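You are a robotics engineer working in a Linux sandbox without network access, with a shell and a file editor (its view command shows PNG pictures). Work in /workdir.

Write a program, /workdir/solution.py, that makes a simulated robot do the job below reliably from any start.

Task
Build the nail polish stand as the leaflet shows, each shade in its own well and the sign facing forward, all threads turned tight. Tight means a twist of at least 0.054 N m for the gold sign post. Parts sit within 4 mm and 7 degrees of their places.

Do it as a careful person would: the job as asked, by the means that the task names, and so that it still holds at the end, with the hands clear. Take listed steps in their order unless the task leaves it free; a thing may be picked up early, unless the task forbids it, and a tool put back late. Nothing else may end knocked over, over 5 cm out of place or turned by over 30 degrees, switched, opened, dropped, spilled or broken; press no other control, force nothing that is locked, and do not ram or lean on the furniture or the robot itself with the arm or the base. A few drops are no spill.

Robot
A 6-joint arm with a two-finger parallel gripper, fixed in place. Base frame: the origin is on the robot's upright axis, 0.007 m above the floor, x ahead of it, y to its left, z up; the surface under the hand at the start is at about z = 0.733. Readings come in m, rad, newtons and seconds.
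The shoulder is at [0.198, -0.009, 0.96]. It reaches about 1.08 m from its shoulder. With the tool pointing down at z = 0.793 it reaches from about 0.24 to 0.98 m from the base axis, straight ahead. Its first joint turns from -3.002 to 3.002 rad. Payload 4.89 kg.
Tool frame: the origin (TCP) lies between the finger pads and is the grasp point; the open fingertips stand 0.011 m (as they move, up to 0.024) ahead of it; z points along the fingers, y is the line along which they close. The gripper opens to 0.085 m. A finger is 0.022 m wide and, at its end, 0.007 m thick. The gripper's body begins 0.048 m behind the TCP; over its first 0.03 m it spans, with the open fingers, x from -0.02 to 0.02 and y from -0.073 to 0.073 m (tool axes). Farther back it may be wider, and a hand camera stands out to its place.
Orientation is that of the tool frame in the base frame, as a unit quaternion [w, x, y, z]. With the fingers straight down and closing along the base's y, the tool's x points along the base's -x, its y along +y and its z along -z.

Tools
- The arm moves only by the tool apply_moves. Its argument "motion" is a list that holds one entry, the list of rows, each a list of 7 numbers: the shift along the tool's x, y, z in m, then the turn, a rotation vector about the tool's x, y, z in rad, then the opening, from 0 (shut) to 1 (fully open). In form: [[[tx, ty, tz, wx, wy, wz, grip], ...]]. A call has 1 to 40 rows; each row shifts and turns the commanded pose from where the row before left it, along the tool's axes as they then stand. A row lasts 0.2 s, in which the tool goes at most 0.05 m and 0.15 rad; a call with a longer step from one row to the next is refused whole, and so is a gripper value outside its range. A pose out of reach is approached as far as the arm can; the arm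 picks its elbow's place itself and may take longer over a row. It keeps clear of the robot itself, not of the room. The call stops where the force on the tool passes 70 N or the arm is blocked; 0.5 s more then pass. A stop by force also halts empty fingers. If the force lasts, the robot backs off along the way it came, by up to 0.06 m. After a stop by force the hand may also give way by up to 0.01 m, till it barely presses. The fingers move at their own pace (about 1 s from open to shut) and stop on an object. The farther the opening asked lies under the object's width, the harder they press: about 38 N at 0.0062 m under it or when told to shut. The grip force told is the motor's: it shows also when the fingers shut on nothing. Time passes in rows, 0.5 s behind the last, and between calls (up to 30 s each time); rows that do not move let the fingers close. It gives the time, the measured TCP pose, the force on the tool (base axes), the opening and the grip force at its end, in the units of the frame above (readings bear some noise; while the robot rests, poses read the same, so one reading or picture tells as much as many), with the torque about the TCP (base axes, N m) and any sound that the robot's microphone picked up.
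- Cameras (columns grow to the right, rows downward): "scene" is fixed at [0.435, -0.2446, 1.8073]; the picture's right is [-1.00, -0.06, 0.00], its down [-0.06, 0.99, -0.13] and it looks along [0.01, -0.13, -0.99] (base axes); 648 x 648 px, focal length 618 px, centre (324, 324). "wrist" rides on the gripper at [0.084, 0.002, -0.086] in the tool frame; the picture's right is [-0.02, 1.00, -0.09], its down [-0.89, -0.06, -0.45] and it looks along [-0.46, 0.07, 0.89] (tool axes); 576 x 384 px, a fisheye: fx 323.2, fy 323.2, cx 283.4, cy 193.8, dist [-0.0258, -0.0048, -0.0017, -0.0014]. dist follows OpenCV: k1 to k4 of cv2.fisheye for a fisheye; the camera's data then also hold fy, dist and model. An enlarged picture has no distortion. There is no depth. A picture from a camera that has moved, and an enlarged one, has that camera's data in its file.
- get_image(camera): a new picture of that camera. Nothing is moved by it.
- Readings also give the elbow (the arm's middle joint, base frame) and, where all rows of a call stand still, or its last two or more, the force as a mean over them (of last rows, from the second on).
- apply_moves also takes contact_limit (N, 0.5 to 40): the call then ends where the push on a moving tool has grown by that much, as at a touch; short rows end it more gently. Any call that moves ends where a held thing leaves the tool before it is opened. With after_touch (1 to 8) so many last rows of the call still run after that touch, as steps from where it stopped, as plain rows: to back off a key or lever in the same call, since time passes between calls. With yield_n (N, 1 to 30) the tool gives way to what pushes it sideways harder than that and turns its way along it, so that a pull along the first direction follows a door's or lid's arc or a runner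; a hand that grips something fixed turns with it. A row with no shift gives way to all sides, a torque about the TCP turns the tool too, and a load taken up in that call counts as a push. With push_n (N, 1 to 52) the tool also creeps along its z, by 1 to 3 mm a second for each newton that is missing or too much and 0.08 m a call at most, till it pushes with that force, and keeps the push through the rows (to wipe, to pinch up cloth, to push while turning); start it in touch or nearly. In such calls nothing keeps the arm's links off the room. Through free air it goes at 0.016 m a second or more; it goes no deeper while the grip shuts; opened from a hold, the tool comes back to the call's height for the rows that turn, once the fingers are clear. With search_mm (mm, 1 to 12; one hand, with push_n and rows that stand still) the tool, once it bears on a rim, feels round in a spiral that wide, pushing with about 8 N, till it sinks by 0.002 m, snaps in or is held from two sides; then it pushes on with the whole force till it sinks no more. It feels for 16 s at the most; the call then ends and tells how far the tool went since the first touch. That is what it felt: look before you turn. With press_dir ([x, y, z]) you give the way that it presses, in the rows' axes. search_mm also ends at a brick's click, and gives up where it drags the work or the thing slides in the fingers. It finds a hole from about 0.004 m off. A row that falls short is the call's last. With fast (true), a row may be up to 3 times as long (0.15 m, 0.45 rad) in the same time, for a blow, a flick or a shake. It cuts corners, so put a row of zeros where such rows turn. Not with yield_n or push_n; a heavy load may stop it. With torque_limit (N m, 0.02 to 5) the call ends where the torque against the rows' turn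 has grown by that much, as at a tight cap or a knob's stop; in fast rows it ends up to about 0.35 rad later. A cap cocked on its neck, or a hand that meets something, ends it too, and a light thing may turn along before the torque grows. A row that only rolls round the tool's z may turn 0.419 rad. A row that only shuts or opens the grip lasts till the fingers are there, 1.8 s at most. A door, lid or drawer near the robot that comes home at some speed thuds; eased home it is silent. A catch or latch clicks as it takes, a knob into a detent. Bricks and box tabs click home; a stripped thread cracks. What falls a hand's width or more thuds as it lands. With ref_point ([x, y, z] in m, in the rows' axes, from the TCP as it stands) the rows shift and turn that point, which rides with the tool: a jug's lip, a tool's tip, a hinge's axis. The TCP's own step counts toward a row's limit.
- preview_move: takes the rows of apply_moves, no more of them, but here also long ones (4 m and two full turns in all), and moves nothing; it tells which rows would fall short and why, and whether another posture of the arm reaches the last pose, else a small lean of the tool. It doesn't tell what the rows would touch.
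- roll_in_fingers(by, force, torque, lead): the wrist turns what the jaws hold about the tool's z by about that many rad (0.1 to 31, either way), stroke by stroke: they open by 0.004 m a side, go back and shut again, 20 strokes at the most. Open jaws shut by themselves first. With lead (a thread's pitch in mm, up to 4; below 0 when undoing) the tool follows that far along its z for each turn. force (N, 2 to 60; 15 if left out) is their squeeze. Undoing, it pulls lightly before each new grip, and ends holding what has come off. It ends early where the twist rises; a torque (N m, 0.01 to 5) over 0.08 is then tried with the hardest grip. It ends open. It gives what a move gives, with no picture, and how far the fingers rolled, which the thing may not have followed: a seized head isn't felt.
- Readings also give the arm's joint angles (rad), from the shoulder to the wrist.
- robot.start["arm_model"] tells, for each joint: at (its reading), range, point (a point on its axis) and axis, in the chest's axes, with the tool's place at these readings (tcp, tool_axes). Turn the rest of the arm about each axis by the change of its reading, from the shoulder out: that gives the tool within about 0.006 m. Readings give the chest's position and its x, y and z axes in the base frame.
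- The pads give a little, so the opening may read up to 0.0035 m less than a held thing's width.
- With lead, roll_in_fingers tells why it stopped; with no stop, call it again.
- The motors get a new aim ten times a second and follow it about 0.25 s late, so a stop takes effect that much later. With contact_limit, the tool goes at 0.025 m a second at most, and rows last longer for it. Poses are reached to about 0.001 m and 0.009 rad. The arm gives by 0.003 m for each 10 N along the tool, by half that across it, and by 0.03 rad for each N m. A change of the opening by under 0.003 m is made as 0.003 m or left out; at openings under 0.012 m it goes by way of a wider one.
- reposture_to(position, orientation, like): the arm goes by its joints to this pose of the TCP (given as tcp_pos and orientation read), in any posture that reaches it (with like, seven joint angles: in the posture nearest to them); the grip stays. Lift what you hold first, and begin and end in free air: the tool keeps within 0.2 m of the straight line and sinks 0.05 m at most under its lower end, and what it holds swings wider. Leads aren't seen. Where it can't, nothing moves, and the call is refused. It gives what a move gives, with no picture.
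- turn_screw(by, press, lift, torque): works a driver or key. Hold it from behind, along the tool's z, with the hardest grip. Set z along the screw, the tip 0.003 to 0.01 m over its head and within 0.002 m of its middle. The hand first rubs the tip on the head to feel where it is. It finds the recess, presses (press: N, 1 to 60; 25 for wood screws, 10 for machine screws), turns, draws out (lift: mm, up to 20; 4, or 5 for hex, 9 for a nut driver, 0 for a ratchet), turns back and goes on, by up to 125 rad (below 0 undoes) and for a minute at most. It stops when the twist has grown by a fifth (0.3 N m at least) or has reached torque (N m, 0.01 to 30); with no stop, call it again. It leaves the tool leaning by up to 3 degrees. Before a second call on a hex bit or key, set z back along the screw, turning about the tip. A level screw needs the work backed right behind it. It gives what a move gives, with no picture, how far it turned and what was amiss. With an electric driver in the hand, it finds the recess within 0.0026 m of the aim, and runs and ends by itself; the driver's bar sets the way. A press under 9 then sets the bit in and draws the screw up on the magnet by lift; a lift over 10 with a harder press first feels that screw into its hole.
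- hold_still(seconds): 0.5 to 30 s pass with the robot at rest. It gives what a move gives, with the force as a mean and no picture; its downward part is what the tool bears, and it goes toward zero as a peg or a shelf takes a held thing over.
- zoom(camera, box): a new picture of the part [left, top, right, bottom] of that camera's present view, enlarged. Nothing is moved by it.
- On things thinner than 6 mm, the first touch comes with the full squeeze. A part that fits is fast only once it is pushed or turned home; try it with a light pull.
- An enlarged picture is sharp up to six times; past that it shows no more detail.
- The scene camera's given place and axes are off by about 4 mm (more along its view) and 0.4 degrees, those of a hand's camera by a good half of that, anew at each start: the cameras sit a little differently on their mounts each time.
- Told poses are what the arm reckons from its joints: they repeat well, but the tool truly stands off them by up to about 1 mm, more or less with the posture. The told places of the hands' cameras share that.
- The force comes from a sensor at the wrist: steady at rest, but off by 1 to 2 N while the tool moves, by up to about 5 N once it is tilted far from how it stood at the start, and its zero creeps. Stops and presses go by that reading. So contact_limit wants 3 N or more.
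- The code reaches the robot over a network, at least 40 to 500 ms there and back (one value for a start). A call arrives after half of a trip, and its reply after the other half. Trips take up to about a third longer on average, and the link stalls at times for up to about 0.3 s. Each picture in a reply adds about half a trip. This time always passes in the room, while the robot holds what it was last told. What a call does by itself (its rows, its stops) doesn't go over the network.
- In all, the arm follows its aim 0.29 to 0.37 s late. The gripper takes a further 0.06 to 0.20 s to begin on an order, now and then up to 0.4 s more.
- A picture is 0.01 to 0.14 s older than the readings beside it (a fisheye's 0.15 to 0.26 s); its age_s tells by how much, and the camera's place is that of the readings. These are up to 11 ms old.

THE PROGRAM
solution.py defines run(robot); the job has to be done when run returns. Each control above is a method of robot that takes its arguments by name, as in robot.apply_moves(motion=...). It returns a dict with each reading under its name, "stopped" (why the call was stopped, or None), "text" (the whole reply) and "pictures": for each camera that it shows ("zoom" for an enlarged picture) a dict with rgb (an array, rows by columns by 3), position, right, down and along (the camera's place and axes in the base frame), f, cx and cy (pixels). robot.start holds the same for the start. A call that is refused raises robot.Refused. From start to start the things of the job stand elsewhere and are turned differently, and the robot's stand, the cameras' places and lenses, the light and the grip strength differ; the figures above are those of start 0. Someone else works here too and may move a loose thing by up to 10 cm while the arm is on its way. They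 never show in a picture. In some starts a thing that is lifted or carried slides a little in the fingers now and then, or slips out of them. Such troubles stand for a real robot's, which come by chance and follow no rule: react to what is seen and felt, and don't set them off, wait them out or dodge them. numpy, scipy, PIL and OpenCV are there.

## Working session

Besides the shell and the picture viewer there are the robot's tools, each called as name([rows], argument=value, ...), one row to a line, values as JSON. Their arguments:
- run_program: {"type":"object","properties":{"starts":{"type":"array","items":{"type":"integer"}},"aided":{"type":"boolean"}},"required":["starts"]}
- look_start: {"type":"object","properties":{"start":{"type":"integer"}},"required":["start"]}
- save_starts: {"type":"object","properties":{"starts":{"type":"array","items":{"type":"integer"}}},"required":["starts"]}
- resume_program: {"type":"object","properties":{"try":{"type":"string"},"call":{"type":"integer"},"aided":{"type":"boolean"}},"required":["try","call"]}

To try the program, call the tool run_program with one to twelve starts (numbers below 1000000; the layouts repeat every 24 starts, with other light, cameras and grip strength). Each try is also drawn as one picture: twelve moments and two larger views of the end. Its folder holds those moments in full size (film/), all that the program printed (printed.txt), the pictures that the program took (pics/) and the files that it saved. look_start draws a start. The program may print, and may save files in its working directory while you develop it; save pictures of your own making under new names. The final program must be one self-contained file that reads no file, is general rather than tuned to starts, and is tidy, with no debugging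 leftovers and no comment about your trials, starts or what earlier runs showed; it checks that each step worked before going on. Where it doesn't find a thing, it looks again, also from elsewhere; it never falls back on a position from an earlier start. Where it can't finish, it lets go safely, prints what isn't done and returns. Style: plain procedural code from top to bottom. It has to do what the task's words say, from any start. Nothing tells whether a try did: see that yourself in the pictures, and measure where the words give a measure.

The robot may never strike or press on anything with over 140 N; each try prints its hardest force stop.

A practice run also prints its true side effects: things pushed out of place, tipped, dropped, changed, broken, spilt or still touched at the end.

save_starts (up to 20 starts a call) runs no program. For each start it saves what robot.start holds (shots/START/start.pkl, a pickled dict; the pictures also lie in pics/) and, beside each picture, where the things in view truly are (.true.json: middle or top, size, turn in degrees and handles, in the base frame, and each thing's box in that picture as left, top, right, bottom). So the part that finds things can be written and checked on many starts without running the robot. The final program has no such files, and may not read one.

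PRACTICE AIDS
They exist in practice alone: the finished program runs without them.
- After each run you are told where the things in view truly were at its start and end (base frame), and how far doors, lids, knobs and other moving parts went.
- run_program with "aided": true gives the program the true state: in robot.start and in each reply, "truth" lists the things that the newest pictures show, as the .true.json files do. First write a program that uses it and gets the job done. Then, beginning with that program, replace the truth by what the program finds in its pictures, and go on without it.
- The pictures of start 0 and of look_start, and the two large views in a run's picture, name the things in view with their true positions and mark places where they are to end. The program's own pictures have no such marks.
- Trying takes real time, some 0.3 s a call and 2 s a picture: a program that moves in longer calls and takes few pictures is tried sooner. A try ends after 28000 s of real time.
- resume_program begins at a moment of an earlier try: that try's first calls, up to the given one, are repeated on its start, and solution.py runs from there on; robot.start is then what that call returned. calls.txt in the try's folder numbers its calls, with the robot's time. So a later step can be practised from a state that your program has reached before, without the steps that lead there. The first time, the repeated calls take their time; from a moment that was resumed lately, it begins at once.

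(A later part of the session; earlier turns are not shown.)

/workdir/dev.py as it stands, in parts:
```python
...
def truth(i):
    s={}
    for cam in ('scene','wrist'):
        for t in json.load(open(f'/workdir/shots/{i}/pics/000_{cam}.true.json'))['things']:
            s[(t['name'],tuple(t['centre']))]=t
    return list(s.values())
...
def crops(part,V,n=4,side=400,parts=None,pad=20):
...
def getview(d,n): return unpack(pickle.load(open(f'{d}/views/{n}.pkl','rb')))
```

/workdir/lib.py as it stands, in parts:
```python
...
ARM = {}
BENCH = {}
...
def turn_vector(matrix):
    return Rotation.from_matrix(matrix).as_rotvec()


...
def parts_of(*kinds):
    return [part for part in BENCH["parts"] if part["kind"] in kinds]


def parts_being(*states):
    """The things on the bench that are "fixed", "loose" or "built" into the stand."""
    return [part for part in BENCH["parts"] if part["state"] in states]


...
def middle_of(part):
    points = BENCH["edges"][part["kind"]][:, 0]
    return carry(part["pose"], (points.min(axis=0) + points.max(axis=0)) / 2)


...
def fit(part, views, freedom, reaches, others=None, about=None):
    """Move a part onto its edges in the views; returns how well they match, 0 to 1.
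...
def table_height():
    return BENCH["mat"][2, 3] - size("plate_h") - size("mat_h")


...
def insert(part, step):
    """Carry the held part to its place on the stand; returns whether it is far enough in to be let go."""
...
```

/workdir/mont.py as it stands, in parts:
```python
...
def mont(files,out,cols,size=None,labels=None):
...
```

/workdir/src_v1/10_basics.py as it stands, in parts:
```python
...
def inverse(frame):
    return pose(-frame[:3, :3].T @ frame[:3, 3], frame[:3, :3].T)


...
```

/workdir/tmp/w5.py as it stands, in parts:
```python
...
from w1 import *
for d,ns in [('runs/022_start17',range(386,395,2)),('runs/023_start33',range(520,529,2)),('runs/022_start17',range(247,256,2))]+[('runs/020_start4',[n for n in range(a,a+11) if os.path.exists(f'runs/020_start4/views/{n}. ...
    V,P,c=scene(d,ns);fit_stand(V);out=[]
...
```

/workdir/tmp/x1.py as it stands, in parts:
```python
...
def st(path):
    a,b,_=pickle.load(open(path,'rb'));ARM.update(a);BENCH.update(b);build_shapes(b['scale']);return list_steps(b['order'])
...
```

View /workdir/tmp/a.png

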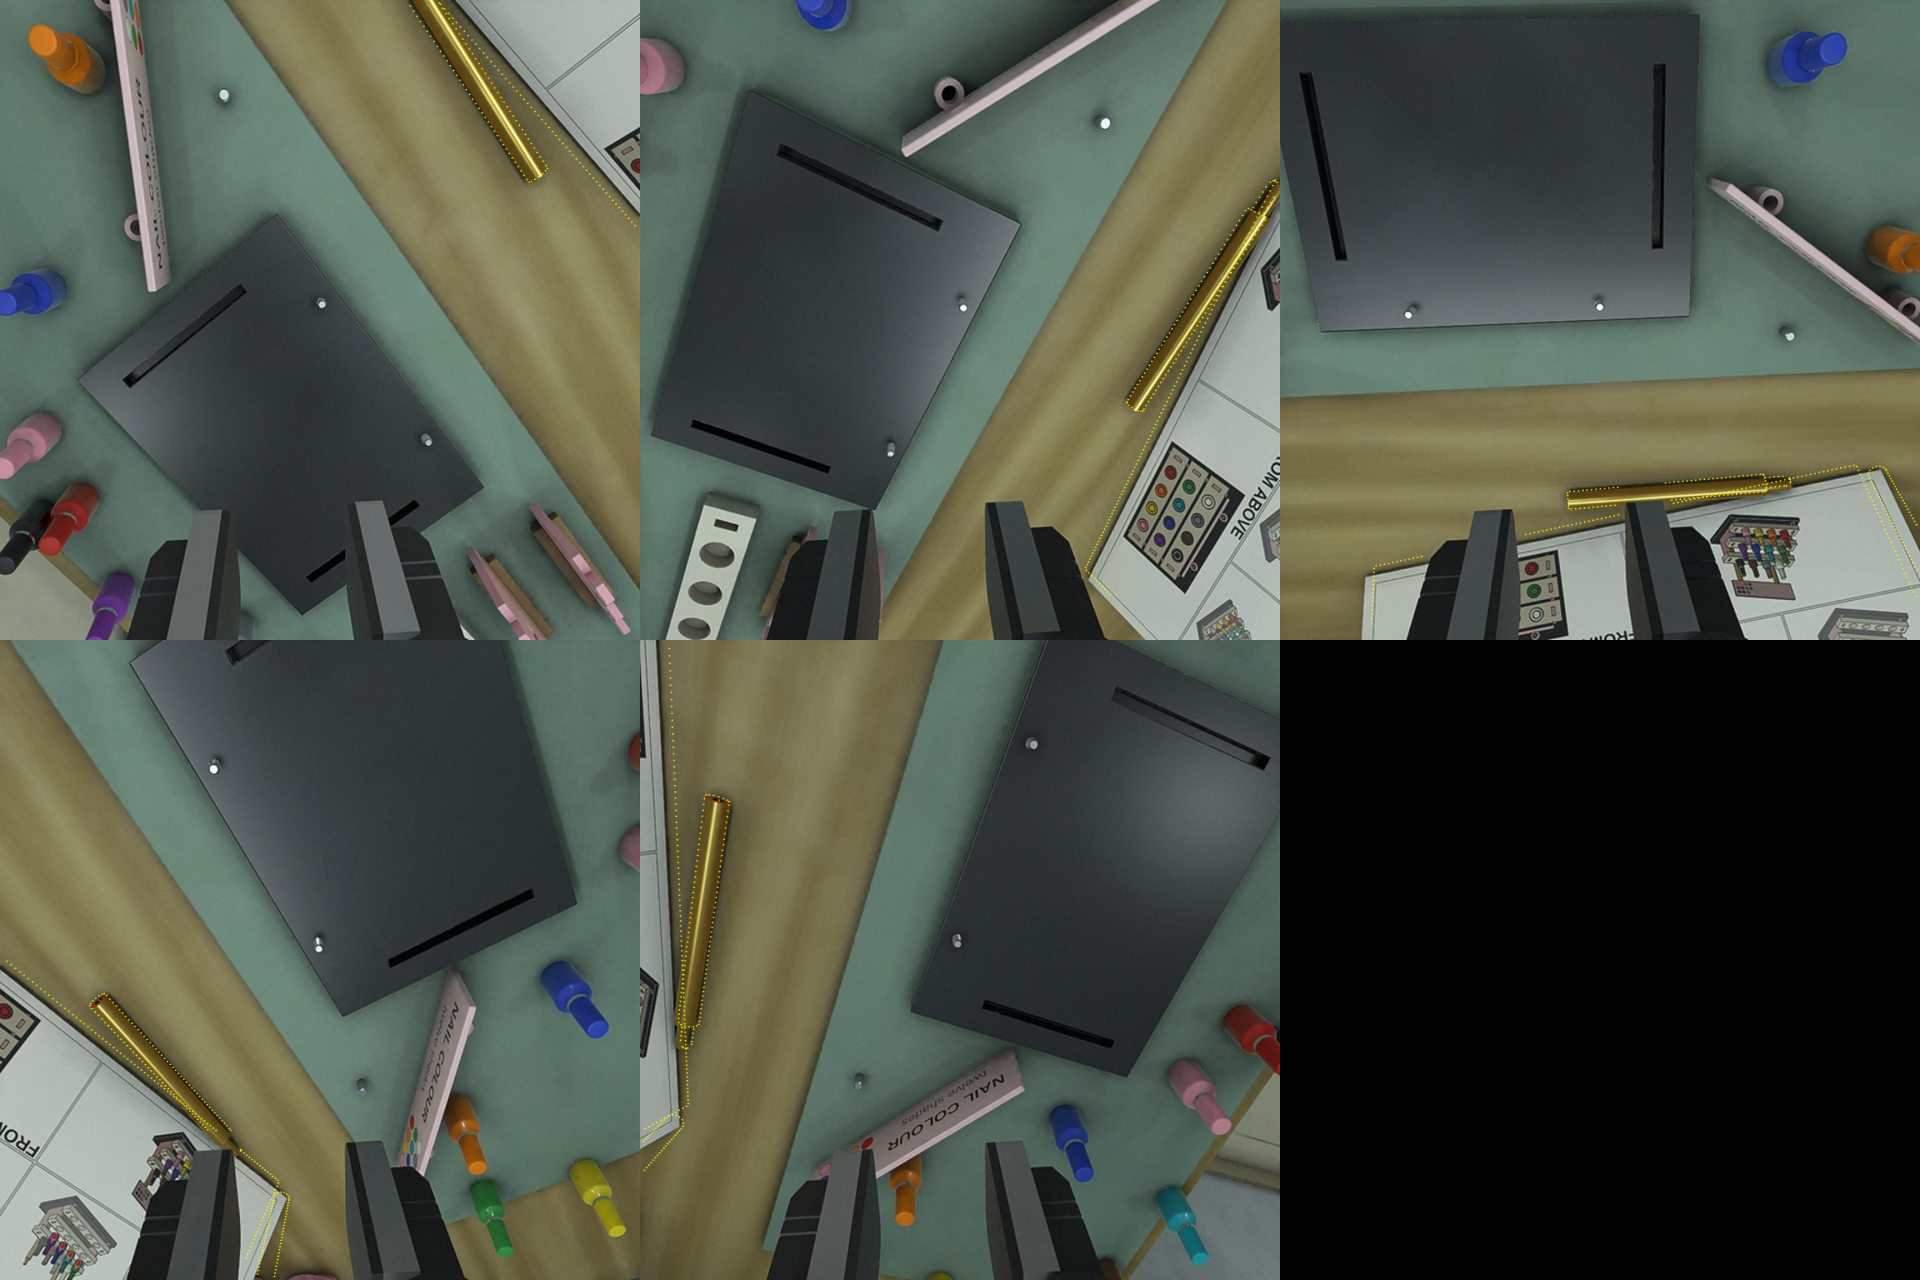

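```bash
cd /workdir && for d in runs/01[5-9]* runs/02[0-35-7]*; do [ -f $d/log.txt ] || continue; n=$(grep -c "left the tool" $d/log.txt); m=$(grep -c "FIND AGAIN" $d/log.txt); echo "$d slips(lines) $n findagain $m steps $(grep -c STEP $d/log.txt)"; done; for d in runs/02[0-35-7]*; do grep -H -E "apply_moves.*left the tool|FIND AGAIN" $d/log.txt | sed -e 's/wrist_force.*grip_width/gw/' -e 's/; the commanded.*//' -e 's#/log.txt##' | cut -c1-170; done
```

```text
runs/015_start0 slips(lines) 0 findagain 0 steps 0
runs/016_start0 slips(lines) 1 findagain 0 steps 7
runs/017_start0 slips(lines) 0 findagain 0 steps 0
runs/018_start0 slips(lines) 0 findagain 0 steps 2
runs/020_start0 slips(lines) 2 findagain 1 steps 21
runs/020_start4 slips(lines) 0 findagain 4 steps 24
runs/021_start4 slips(lines) 0 findagain 0 steps 0
runs/022_start1 slips(lines) 0 findagain 0 steps 22
runs/022_start17 slips(lines) 6 findagain 3 steps 25
runs/023_start32 slips(lines) 0 findagain 0 steps 20
runs/023_start33 slips(lines) 5 findagain 4 steps 26
runs/023_start39 slips(lines) 0 findagain 0 steps 20
runs/023_start40 slips(lines) 0 findagain 0 steps 20
runs/025_start27 slips(lines) 0 findagain 0 steps 0
runs/026_start27 slips(lines) 0 findagain 0 steps 20
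runs/026_start36 slips(lines) 0 findagain 0 steps 20
runs/026_start46 slips(lines) 0 findagain 0 steps 20
runs/026_start47 slips(lines) 4 findagain 2 steps 24
runs/027_start30 slips(lines) 0 findagain 0 steps 20
runs/027_start31 slips(lines) 2 findagain 1 steps 21
runs/027_start60 slips(lines) 4 findagain 2 steps 3
runs/027_start64 slips(lines) 0 findagain 0 steps 21
runs/020_start0:[238 732s] apply_moves {} gw: 0.0|heard: thud|stopped in row 9: the held thing left the tool
runs/020_start0:[240 740s] FIND AGAIN rail [ 236.8 -156.3  163. ]
runs/020_start4:[232 663s] FIND AGAIN side [229.4  87.7 -15.3]
runs/020_start4:[331 815s] FIND AGAIN side [228.9  87.8 -15.1]
runs/020_start4:[409 988s] FIND AGAIN rail [252.5 -81.2 -15.1]
runs/020_start4:[722 1599s] FIND AGAIN sign [  0.   72.9 155.7]
runs/022_start17:[112 372s] apply_moves {} gw: 0.0|heard: thud|stopped in row 22: the held thing left the tool
runs/022_start17:[114 383s] FIND AGAIN post [ 58.8  70.5 117.5]
runs/022_start17:[243 756s] apply_moves {} gw: 0.0|stopped in row 7: the held thing left the tool
runs/022_start17:[245 765s] FIND AGAIN rail [249.9  -7.9 130. ]
runs/022_start17:[382 1062s] apply_moves {} gw: 0.0|heard: thud|stopped in row 9: the held thing left the tool
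runs/022_start17:[384 1070s] FIND AGAIN teal bottle [ -61.9 -114.8  133.4]
runs/023_start33:[162 595s] apply_moves {} gw: 0.0|heard: thud|stopped in row 13: the held thing left the tool
runs/023_start33:[164 604s] FIND AGAIN side [164.8  19.8  77.2]
runs/023_start33:[240 775s] apply_moves {} gw: 0.0219|stopped in row 11: the held thing left the tool
runs/023_start33:[242 783s] FIND AGAIN rail [ 263.4 -155.3   13.7]
runs/023_start33:[516 1316s] apply_moves {} gw: 0.0|stopped in row 6: the held thing left the tool
runs/023_start33:[518 1323s] FIND AGAIN sign [-114.1  181.    77.1]
runs/023_start33:[634 1559s] FIND AGAIN sign [-233.  -107.   -16.4]
runs/026_start47:[162 594s] apply_moves {} gw: 0.0|stopped in row 15: the held thing left the tool
runs/026_start47:[164 605s] FIND AGAIN side [147.1  30.6  74.7]
runs/026_start47:[424 1154s] apply_moves {} gw: 0.0|heard: thud|stopped in row 16: the held thing left the tool
runs/026_start47:[426 1164s] FIND AGAIN red bottle [-121.3  -46.1   74.2]
runs/027_start31:[420 1143s] apply_moves {} gw: 0.0|stopped in row 12: the held thing left the tool
runs/027_start31:[422 1153s] FIND AGAIN orange bottle [-228.3 -179.8   76.3]
runs/027_start60:[98 270s] apply_moves {} gw: 0.0|heard: thud|stopped in row 12: the held thing left the tool
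runs/027_start60:[100 279s] FIND AGAIN post [335.3  40.1 179.9]
runs/027_start60:[118 325s] apply_moves {} gw: 0.0|heard: thud|stopped in row 28: the held thing left the tool
runs/027_start60:[120 337s] FIND AGAIN post [-59.3  71.3 177.3]
```

```bash
cd /workdir && python3 sm.py 64 30 31 | cut -c1-220
```

```text
===== /workdir/runs/027_start64
   rail 3 [0.86, 0.85, 0.84];   post 2 [0.86, 0.86, 0.36, 0.34];   side 2 [0.84, 0.81, 0.37, 0.37];   bottle 12 [0.89, 0.87, 0.84, 0.85, 0.82, 0.83, 0.82, 0.82, 0.81, 0.79, 0.77, 0.66, 0.34, 0.32];   sign 1 [0.83, 0.38]
[76 162s] STEP early sign 0 [-269.9 115. -15.7] cost 1.10 total 1.25 [-241.1 -38.2 -15.7] 
[393 989s] hold 393 0.78 [-0.9 0.19 0.09 -0.7 87.5 0.3 ] 0.0144 <blue bottle
[515 1215s] glance sign 515 0.91 [-0.45 0.7 0.47 31.7 11.7 2.8 ] <sign
[525 1241s] glance sign 517 0.92 [-0.27 0.53 1.07 30.5 3.3 1.9 ] <sign
R17.8 R4.43 0.26 0.01 R18.1 R3.99 0.24 0.01 | glance 0.75/0.88; hold 0.65/0.83; stand 0.80/0.88; gap post 3.70/4.05; gap side -0.15/0.00; gap rail -0.70/-0.45; gap bottle -0.90/-0.10; gap sign 0.70/0.70 [515 1215s] SAVE 
===== /workdir/runs/027_start30
   rail 3 [0.87, 0.87, 0.85];   post 2 [0.93, 0.88, 0.45, 0.44];   side 2 [0.83, 0.82, 0.41];   bottle 12 [0.85, 0.81, 0.81, 0.81, 0.79, 0.8, 0.75, 0.76, 0.75, 0.73, 0.7, 0.67, 0.46, 0.33];   sign 1 [0.78]
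[105 374s] stand 105 0.8 [ -0.48 -1.67 -0.01 0. 0. -16.4 ] <left post
[171 630s] agrip_width: 0.0057|the tool went since the first touch: [-0.0001, 0.0, -0.0096]|stopped in row 2: it sank and bears again, or is held from two sides <right side
[291 868s] hold 291 0.66 [ 2.87 0.05 9.25 -0.4 -0. 0. ] 0.0135 <brown bottle
[476 1231s] hold 476 0.87 [ 0.11 -0.06 14.1 2.6 0. -2.4 ] 0.0048 <sign
[478 1241s] hold 478 0.89 [-0. 0.17 4.1 4.9 0. -0.8 ] 0.0048 <sign
[489 1258s] glance sign 489 0.9 [ 0.55 0.44 0.62 65.8 -7.8 0.2 ] <sign
[499 1282s] glance sign 491 0.89 [ 0.38 0.47 1.15 64.9 -3. 0.1 ] <sign
R17.9 R11.1 0.24 0.02 R18.1 R10.7 0.28 0.02 | glance 0.70/0.86; hold 0.63/0.82; stand 0.79/0.91; gap post 4.50/4.60; gap side 0.00/0.10; gap rail -0.30/-0.10; gap bottle -9.60/-0.05; gap sign 1.10/1.10 [489 1258s] SAVE s
===== /workdir/runs/027_start31
   rail 3 [0.93, 0.91, 0.9];   post 2 [0.89, 0.88, 0.41, 0.36];   side 2 [0.86, 0.82, 0.43];   bottle 12 [0.9, 0.9, 0.88, 0.88, 0.88, 0.83, 0.81, 0.81, 0.79, 0.78, 0.78, 0.67, 0.37];   sign 1 [0.84, 0.53]
[173 633s] agrip_width: 0.0061|the tool went since the first touch: [0.0004, 0.0, -0.0012] <right side
[217 739s] hold 217 0.97 [ 0.01 0.02 2.15 0.6 -0. 1.1 ] 0.0392 <middle rail
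[390 1085s] hold 390 0.68 [ 3.76 0.22 9.3 -0.9 0. 0.1 ] 0.0144 <purple bottle
[420 1143s] stopped in row 12: the held thing left the tool <orange bottle
[420 1147s] FLY stopped in row 12: the held thing left the tool [125.52 206. -1.87 -2.7 -2.7 -29.9 ] [ 0.6312 -0.4695 0.9083] <orange bottle
[422 1153s] FIND AGAIN orange bottle [-228.3 -179.8 76.3] <orange bottle
   bottle 1 [0.91, 0.35, 0.32]
[432 1178s] found bottle 0.91 [-300.7 -168.9 -15.5] [ 0.7023 -0.4874 0.7854] [ 0. -0. 1.] <orange bottle
[432 1178s] named orange bottle [190.709 106.0981 50. ] [176.6431 99.6602 47.2744] <orange bottle
[432 1178s] STEP orange bottle 1 [-300.7 -168.9 -15.5] True cost 0.03 total 0.06 spare 0.016  
[478 1274s] hold 478 0.8 [-0.27 -0.26 5.97 1.5 -0. -0. ] 0.014 <pink bottle
R17.9 R8.41 0.28 0.01 R18.1 R8.41 0.23 0.08 | glance 0.72/0.89; hold 0.60/0.82; stand 0.72/0.91; gap post 4.50/4.60; gap side -0.25/-0.17; gap rail -0.10/-0.05; gap bottle -9.90/-0.10; gap sign -0.25/-0.25 [509 1335s] SA
```

```bash
cd /workdir && export OMP_NUM_THREADS=1 OPENBLAS_NUM_THREADS=1; cat > tmp/y2.py <<'E'
import sys;sys.path.insert(0,'/workdir');sys.path.insert(0,'/workdir/tmp')
from x1 import *
import re
for d in sorted(glob.glob('runs/02[0-35-7]*')):
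    ss=sorted(glob.glob(d+'/state_*.pkl'),key=lambda f:int(re.findall(r'state_(\d+)',f)[0]))
    if not ss: continue
    i=int(re.findall(r'start(\d+)',d)[0])
    try: st(ss[0])
    except Exception as e: print(d,e);continue
    T=truth(i%24)
    M=np.array([middle_of(p) for p in parts_being('loose')])
    ds=[(round(1000*np.linalg.norm(M[:,:2]-np.array(t['centre'])[:2],axis=1).min()),t['name']) for t in T]
    print(d,len(T),sorted(ds)[-3:])
E
python3 tmp/y2.py; grep -n -B12 "FIND AGAIN sign \[-233" runs/023_start33/log.txt | cut -c1-200;  grep -n -B4 "FIND AGAIN" runs/020_start4/log.txt | cut -c1-200
```

```text
runs/020_start0 16 [(1, 'pink stepped side'), (1, 'teal nail polish'), (1, 'white nail polish')]
runs/020_start4 16 [(2, 'pink stepped side'), (2, 'purple nail polish'), (2, 'yellow nail polish')]
runs/022_start1 16 [(1, 'red nail polish'), (1, 'teal nail polish'), (1, 'yellow nail polish')]
runs/022_start17 16 [(2, 'cream bottle rail'), (2, 'cream bottle rail'), (2, 'cream bottle rail')]
runs/023_start32 16 [(1, 'teal nail polish'), (1, 'white nail polish'), (1, 'yellow nail polish')]
runs/023_start33 16 [(1, 'yellow nail polish'), (2, 'cream bottle rail'), (2, 'cream bottle rail')]
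runs/023_start39 16 [(1, 'teal nail polish'), (1, 'white nail polish'), (2, 'cream bottle rail')]
runs/023_start40 16 [(1, 'white nail polish'), (1, 'yellow nail polish'), (2, 'brown nail polish')]
runs/026_start27 16 [(1, 'teal nail polish'), (1, 'white nail polish'), (1, 'yellow nail polish')]
runs/026_start36 16 [(2, 'green nail polish'), (2, 'teal nail polish'), (2, 'yellow nail polish')]
runs/026_start46 16 [(1, 'purple nail polish'), (1, 'red nail polish'), (1, 'teal nail polish')]
runs/026_start47 16 [(1, 'pink nail polish'), (1, 'purple nail polish'), (1, 'teal nail polish')]
runs/027_start30 16 [(1, 'pink nail polish'), (1, 'teal nail polish'), (1, 'white nail polish')]
runs/027_start31 16 [(1, 'purple nail polish'), (1, 'red nail polish'), (1, 'white nail polish')]
runs/027_start60 16 [(1, 'pink stepped side'), (1, 'red nail polish'), (1, 'teal nail polish')]
runs/027_start64 16 [(2, 'red nail polish'), (2, 'white nail polish'), (2, 'yellow nail polish')]
466-[617 1517s]     gaps [10.7 11.8]
467-[619 1520s]   hold 619 0.9 [ 0.05  0.02 -0.14  0.7  -2.2  -0.2 ] 0.0048
468-[620 1520s]   stand 620 0.81 [-0.24  0.06 -0.04  0.   -0.    0.  ]
469-[621 1522s]     miss [-1.22 -0.78 -1.21 -1.51]
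470-[622 1524s]     miss [-1.   -0.61 -1.   -0.81]
471-[623 1525s]     miss [-0.18  0.13 -0.18 -0.07]
472-[624 1528s]     pressed [-1.23 -2.03 10.93  0.2  -4.9   2.  ] [1.1, -2.3, -1.9] True
473-[625 1528s]   hold 625 0.9 [ 0.01 -0.03 -0.11 -1.6   0.3  -1.8 ] 0.0048
474-[625 1528s]     gaps [11.  11.8]
475-[627 1539s]   FLY None [  1.49   1.86  11.34 -28.6    8.6    1.7 ] [ 0.3285 -0.2077  0.8097]
476-[630 1550s]   hold 630 0.83 [ 0.01 -0.29 -0.42 -6.5   4.    0.1 ] 0.0048
477-[632 1554s]     pressed [  1.33   0.95   8.04   3.2  -11.3   -0.9 ] [0.6, -0.5, 1.6] True
478:[634 1559s] FIND AGAIN sign [-233.  -107.   -16.4]
163-[224 640s]   hold 224 0.87 [ 0.04  0.   -0.03 -0.8  -1.5   0.1 ] 0.0061
164-[224 640s]     gaps [14.5 13.7]
165-[228 652s]   hold 228 0.89 [ -0.2   -0.06   0.24   2.6  -35.9    0.7 ] 0.0061
166-[230 657s]     pressed [-0.26 -1.03 -0.14 -5.7  -4.4  -3.8 ] [-0.2, -0.5, 1.0] True
167:[232 663s] FIND AGAIN side [229.4  87.7 -15.3]
--
243-[323 793s]   hold 323 0.89 [ 0.01  0.05 -0.02 -1.2   0.7  -0.8 ] 0.0061
244-[323 793s]     gaps [13.  12.7]
245-[327 805s]   hold 327 0.87 [  0.39  -0.01  -0.06   1.5  -11.4    1.1 ] 0.0061
246-[329 810s]     pressed [-0.46 -0.19 -0.22 -3.3   7.1   6.7 ] [-0.4, 0.2, 0.7] True
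247:[331 815s] FIND AGAIN side [228.9  87.8 -15.1]
--
299-[404 970s] SAVE step real 1144 cpu 61
300-[404 970s] STEP middle rail 0 [252.8 -81.4 -15.1] True cost 0.15 total 0.44 spare 0.009 
301-[406 978s]   glance rail 406 0.95 [ 0.25 -0.24  0.   -0.    0.    1.  ]
302-[407 982s]   touched [ -1.34   0.64 -11.49  -3.2   -4.2    1.1 ] [0.2, -0.7, 1.2]
303:[409 988s] FIND AGAIN rail [252.5 -81.2 -15.1]
--
556-[716 1582s]   stand 716 0.72 [ 0.18  0.07 -0.11  0.   -0.   -0.3 ]
557-[716 1582s]   glance sign 716 0.78 [ -0.12  -2.99   1.23 -31.    -2.4    5.3 ]
558-[722 1599s]   stand 718 0.81 [ 0.18  0.03  0.02  0.   -0.   -0.5 ]
559-[722 1599s]   glance sign 718 0.91 [-0.16  0.52  1.56 59.2  -3.1   0.7 ]
560:[722 1599s] FIND AGAIN sign [  0.   72.9 155.7]
```

```bash
cd /workdir && cp -r src src_v5 && export OMP_NUM_THREADS=1 OPENBLAS_NUM_THREADS=1; cat > tmp/y3.py <<'E'
import sys;sys.path.insert(0,'/workdir');sys.path.insert(0,'/workdir/tmp')
from x1 import *
import re
def six(F): return np.r_[(F[:3,3]*1000).round(1),(turn_vector(F[:3,:3])*1000).round(1)]
def first(d):
    ss=sorted(glob.glob(d+'/state_*.pkl'),key=lambda f:int(re.findall(r'state_(\d+)',f)[0]));return ss[0] if ss else None
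def vs(d,a,b): return [getview(d,n) for n in sorted(int(os.path.basename(f)[:-4]) for f in glob.glob(d+'/views/*.pkl')) if a<=n<=b]
if __name__=='__main__':
  ims=[]
  for d in sorted(glob.glob('runs/02[2367]*')):
    st(first(d));V=vs(d,0,76)
    for v in V: v['pose']=v['told']@ARM['lens']
    L=parts_of('leaflet')[0];P=L['pose'].copy()
    m=fit(L,V,[.01]*3+[.05]*3,[.015,.01,.006,.004],None,P)
    print(d,round(BENCH['scale'],3),round(m,2),six(inverse(P)@L['pose']),'slope %.1f'%np.degrees(np.arcsin(L['pose'][2,1])),'roll %.1f'%np.degrees(L['pose'][2,0]),'z %.1f'%(1000*(L['pose'][2,3]-table_height())),six(inverse(BENCH['mat'])@BENCH['back'])[[0,1,5]])
    if d[-2:] in('60','31','33'): ims+=crops(L,V,3,600)
  mont(ims,'tmp/a.png',3,600)
E
python3 tmp/y3.py
```

```text
runs/022_start1 0.948 0.45 [ 2.6  3.8 -1.4 10.1  9.8 -4.4] slope 59.1 roll -0.5 z 3.2 [ 93.7 265.5 -42.6]
runs/022_start17 0.983 0.47 [ 0.1  3.6 -2.6  0.6 -0.  -1.4] slope 59.8 roll -0.1 z 2.3 [ 61.8 233.5 -95.8]
runs/023_start32 0.953 0.45 [ 1.8  3.7 -2.  -0.9 -1.5  2.5] slope 60.3 roll 0.2 z 2.3 [102.  245.2  59.4]
runs/023_start33 0.995 0.46 [ 0.3  3.7 -2.5 -1.3  3.8  8.3] slope 60.1 roll 0.3 z 1.7 [109.9 254.7 -94.4]
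runs/023_start39 0.932 0.45 [ 3.   4.  -1.4  3.   1.3  0.6] slope 60.1 roll -0.0 z 2.9 [ 83.3 263.8  -2.7]
runs/023_start40 0.994 0.0 [ 0.   3.9 -4.  -0.  -0.6 -0.6] slope 59.8 roll -0.0 z 1.7 [156.4 252.9 155.9]
runs/026_start27 0.994 0.47 [-0.1  3.3 -2.8  0.1  1.3  0.4] slope 59.0 roll -0.0 z 1.3 [  -4.8  249.  -103.5]
runs/026_start36 0.989 0.46 [-0.4  3.4 -2.3 -1.2 -2.6  0.3] slope 60.1 roll 0.1 z 2.9 [ 27.2 269.2 178.6]
runs/026_start46 0.975 0.46 [ 1.3  2.6 -2.   4.   3.5 -5. ] slope 59.1 roll -0.3 z 1.8 [ 37.  238.1 123.3]
runs/026_start47 0.952 0.49 [  0.5   3.6  -2.3  -7.4 -12.5  -3.9] slope 60.2 roll 0.2 z 1.8 [133.5 279.4 128. ]
runs/027_start30 0.971 0.42 [ 1.5  3.4 -2.3 -2.4 -4.4  1.9] slope 59.5 roll 0.2 z 2.4 [102.1 250.1  96.2]
runs/027_start31 0.982 0.57 [  0.3   2.6  -1.9   2.5  -5.5 -11.8] slope 59.3 roll -0.4 z 2.2 [100.4 272.4 168. ]
runs/027_start60 0.988 0.47 [-0.1  3.8 -2.8  0.8  0.2 -2.9] slope 59.6 roll -0.1 z 1.6 [ 27.3 269.7 178.5]
runs/027_start64 0.996 0.0 [  0.    1.1  -1.    0.  -13.7 -15.3] slope 60.1 roll -0.4 z 1.1 [157.7 255.8 175.7]
```

View /workdir/tmp/a.png

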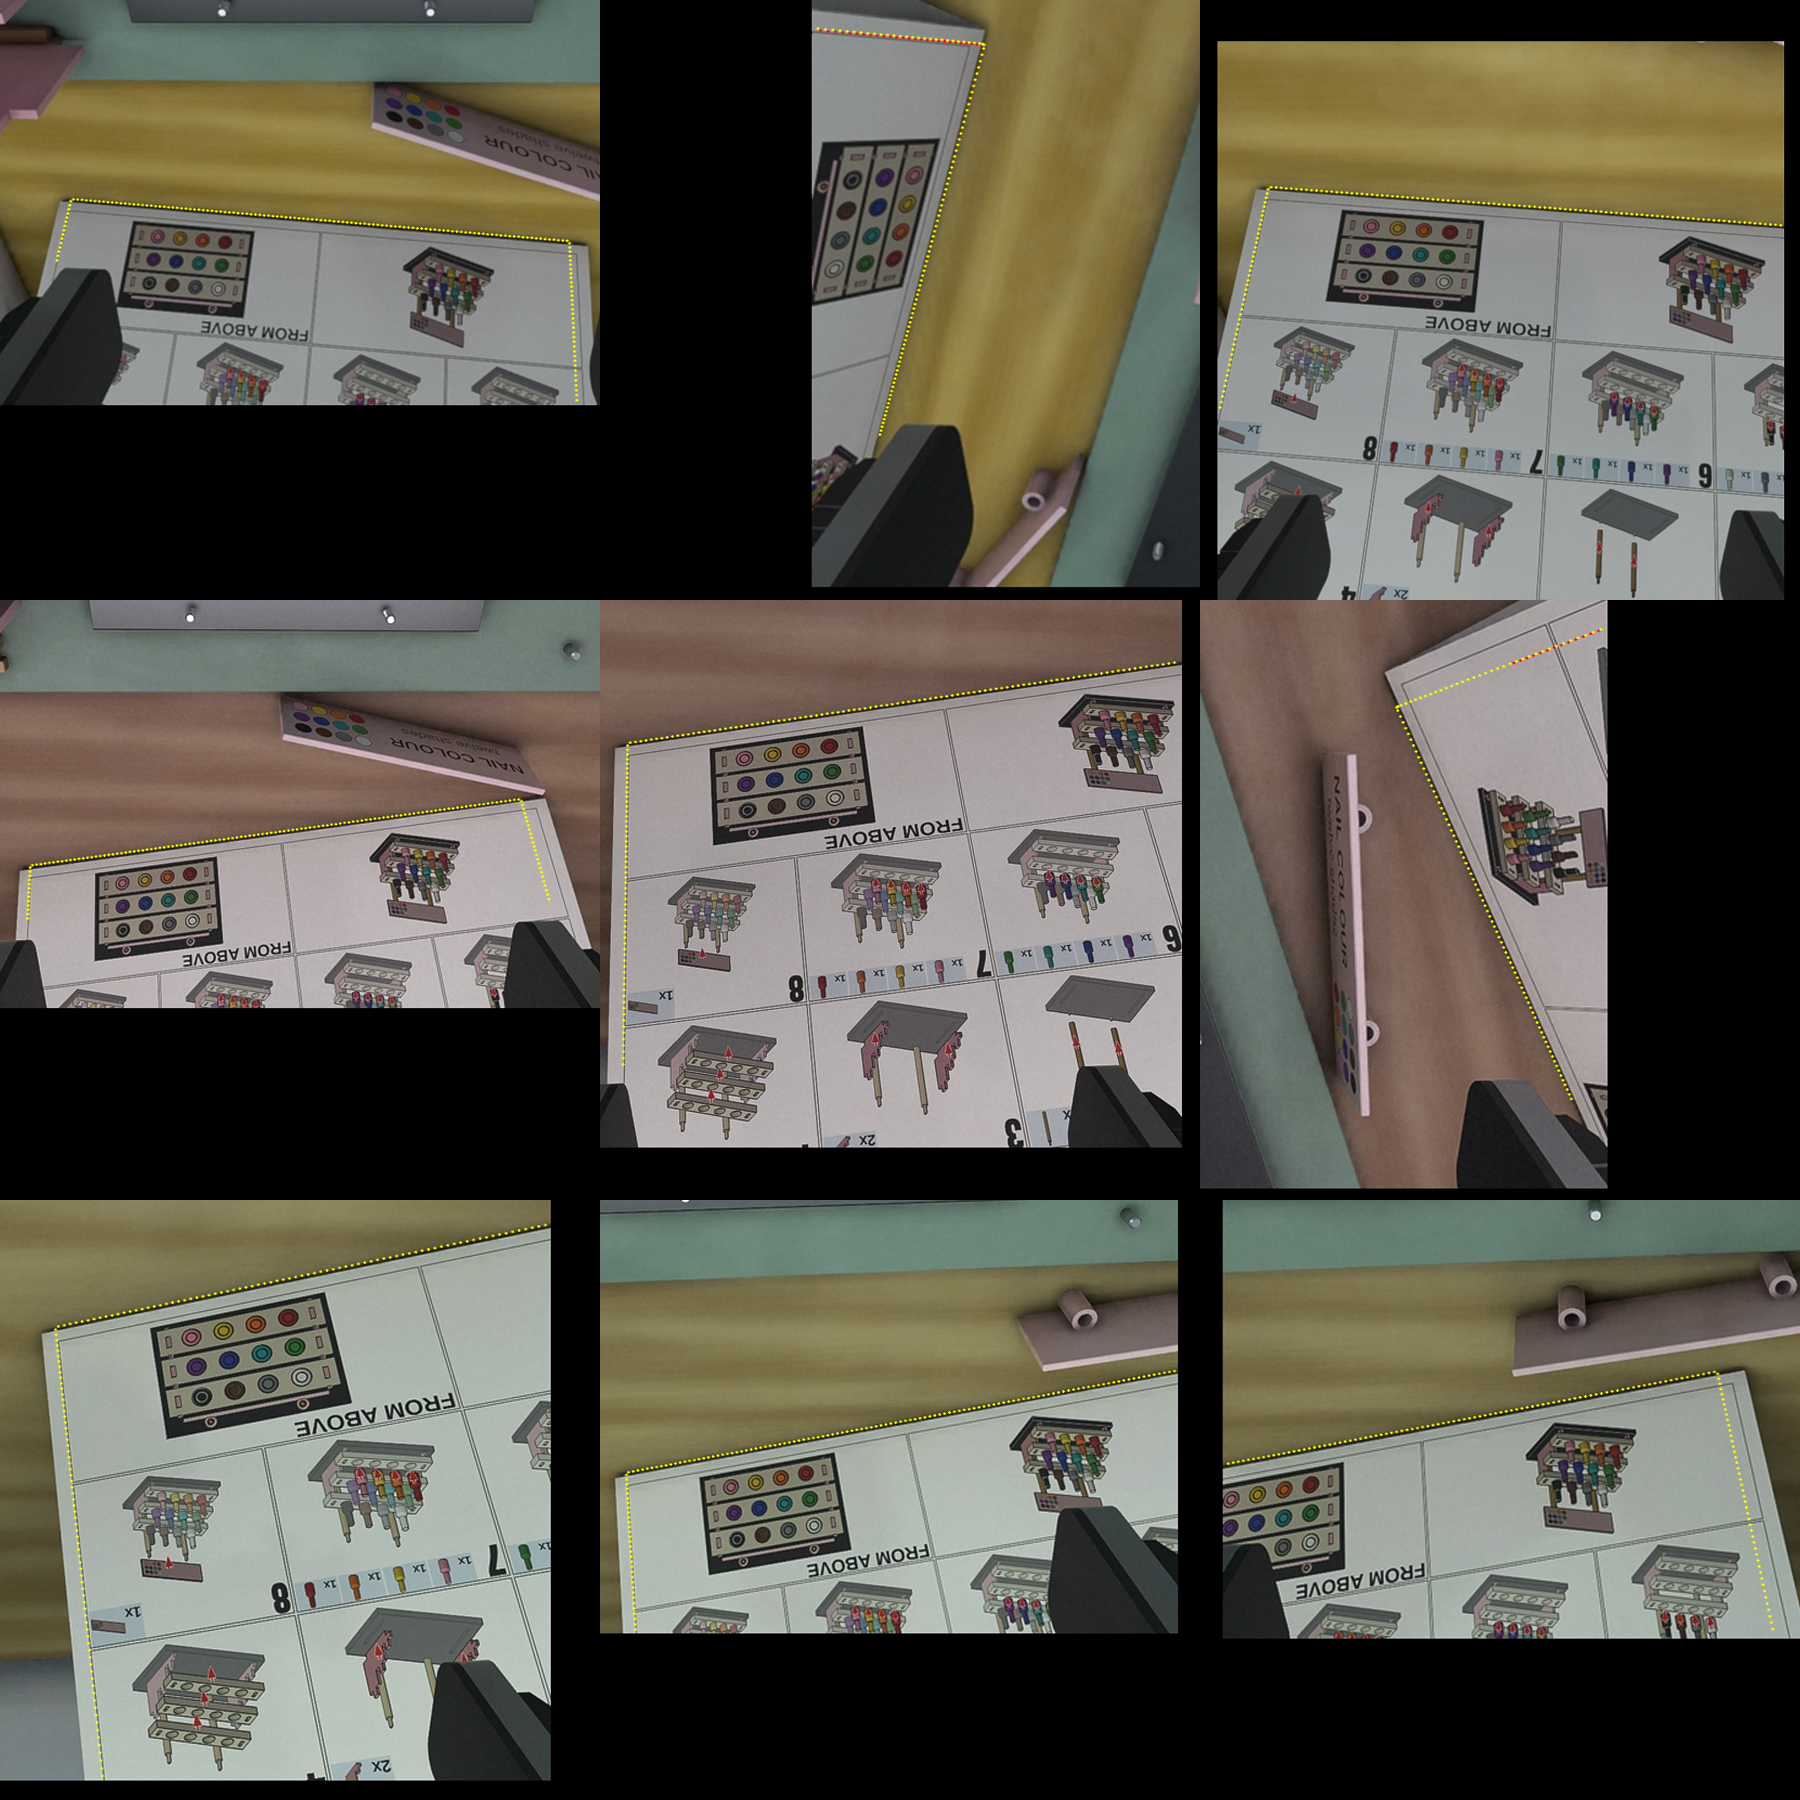

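```bash
cd /workdir && cat ed.py && cat mock.py && cat exp/drop.py && diff -rq src src_v5
```

```text
import os,glob;os.chdir('/workdir')
def sub(a,b):
    hits=[p for p in sorted(glob.glob('src/*.py')) if a in open(p).read()]
    assert len(hits)==1 and open(hits[0]).read().count(a)==1,(hits,a)
    s=open(hits[0]).read();open(hits[0],'w').write(s.replace(a,b))
def fn(name,text):
    import re
    for p in sorted(glob.glob('src/*.py')):
        s=open(p).read();m=re.search(r'^def %s\(.*?(?=\n\n\n|\n*\Z)'%name,s,re.S|re.M)
        if m: open(p,'w').write(s[:m.start()]+text.strip('\n')+s[m.end():]);return
    raise KeyError(name)
# mock.py start seed failrate : logic test of solution.py with stubbed perception
import sys,os;sys.path.insert(0,'/workdir')
from dev import *
import solution as s,copy
os.makedirs('/workdir/tmp/m',exist_ok=True);os.chdir('/workdir/tmp/m');os.system('rm -f *.txt *.pkl')
i,seed,rate=sys.argv[1],int(sys.argv[2]),float(sys.argv[3]);rng=np.random.default_rng(seed)
if os.path.exists(f'/workdir/data/bench{i}.pkl'): D=load(i);a,b=pickle.load(open(f'/workdir/data/bench{i}.pkl','rb'))
else:
    fs=[f for f in glob.glob(f'/workdir/runs/*_start{i}/state_*.pkl')];f=min(fs,key=lambda f:int(f.split('_')[-1][:-4]));a,b,_=pickle.load(open(f,'rb'));D=dict(start=pickle.load(open(f'/workdir/shots/{int(i)%24}/start.pkl','rb')))
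class R:
    class Refused(Exception): pass
    start=D['start'];T=s.pose(start['tcp_pos'],Rq(start['orientation']));w=.085;t=0;lost=False
    def rep(r,stop=None):
        q=Rot.from_matrix(r.T[:3,:3]).as_quat()
        return {'tcp_pos':r.T[:3,3].copy(),'orientation':[q[3],*q[:3]],'grip_width':r.w,'stopped':stop,'text':'','time_s':r.t,'wrist_force':[0,0,0],'ft_torque':[0,0,0.1*(stop=='torque')],'joint angles':[0]*7}
    def apply_moves(r,motion,**k):
        assert 1<=len(motion[0])<=40
        for row in motion[0][:3 if 'torque_limit' in k else 40]:
            assert s.length(row[:3])<=.05 and s.length(row[3:6])<=.15 and 0<=row[6]<=1,row
            r.T=r.T@s.pose(row[:3],s.turn(row[3:6]));r.t+=max(.2,s.length(row[:3])/.025*('contact_limit' in k))
            j=s.posture(r.T)
            if j['stretch']>.996 or abs(j['roll'])>3.0 or j['waist']<-1.95: s.log('LIMIT',j['stretch'],j['roll'],j['waist'])
            if row[6]>0: r.lost=False
            r.w=row[6]*.085 if row[6]>0 or r.lost else s.ARM['span']
        if row[6]==0 and rng.random()<rate: r.lost=True;r.w=0;return r.rep('the held thing left the tool')
        return r.rep('torque' if 'torque_limit' in k else None)
    def roll_in_fingers(r,**k): r.w=.021;r.t+=110;return r.rep('twist')
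    def hold_still(r,**k): return r.rep()
def shoot(m,h):
    T=s.ARM['tool'];return dict(n=0,tool=T,told=T@s.ARM['mount'],pose=s.camera_on(T),f=500,centre=np.array([288,288.]),rgb=np.ones((576,576,3),np.float32),hand=s.placed(s.gripper_solids(s.ARM['width']),T))
s.shoot_window=shoot
s.fit=lambda *a,**k:0.2 if rng.random()<rate else 0.9
gone=[];_f=s.forget
def forget(p): gone.append(p);_f(p)
s.forget=forget
def spot(kind,count,*a):
    out=[]
    for p in [p for p in gone if p['kind']==kind][-count:]:
        rests=s.resting_poses(kind)[:1 if kind=='rail' else 2];rest=rests[rng.integers(len(rests))]
        P=s.free_places(p,rest[:3,:3],rng.uniform(0,6.3,4))
        out.append(dict(kind=kind,name=kind,state='loose',match=.9,pose=P[rng.integers(len(P))] if P else p['pose']))
    return out
s.spot=spot
def fp():
    s.ARM.update({k:a[k] for k in('mount','lens')});s.BENCH.update(b);s.build_shapes(b['scale']);return []
s.calibrate=lambda v:None;s.find_plate=fp;s.read_leaflet=lambda:b['order']
r=R();s.run(r);print('sim time',r.t,'calls',s.DEV['n']);os.system('grep -c "FIND AGAIN" log.txt; grep LIMIT log.txt | head -5; grep -A30 Traceback log.txt')

# forced drops, to exercise the recovery
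DROP=dict(rng=None,done=set(),p=dict(post=1,side=1,rail=1,bottle=.45,sign=1))
_ga=Proxy.__getattr__
def _ga2(s,k):
    g=_ga(s,k)
    if k!='apply_moves': return g
    def h(**kw):
        rows=kw['motion'][0];p=ARM['held']
        if DROP['rng'] is None: DROP['rng']=np.random.default_rng(int(s.start['pictures']['scene']['rgb'].sum()))
        if p and len(kw)==1 and len(rows)>18 and DROP['label'] not in DROP['done']:
            DROP['done'].add(DROP['label'])
            if DROP['rng'].random()<DROP['p'][p['kind']]:
                k=int(DROP['rng'].uniform(.25,.62)*len(rows));o=(ARM['width']+.012)/JAW
                log('FORCED DROP',k,len(rows))
                r=g(motion=[rows[:k]+[q[:6]+[o] for q in rows[k:k+2]]+[[0]*6+[o]]*2+[[0]*7]])
                return dict(r,stopped='the held thing left the tool')
        return g(**kw)
    return h
Proxy.__getattr__=_ga2
_bi=build_in
def build_in(step):
    DROP['label']=step['label']
    try: _bi(step)
    except RuntimeError as e:
        log('GAVE UP',step['label'],e);save('fail')
        if 'bottle' not in step['label']: raise
        if 'not found' in str(e):
            for k in STOCK: STOCK[k]=len(parts_of(k))
```

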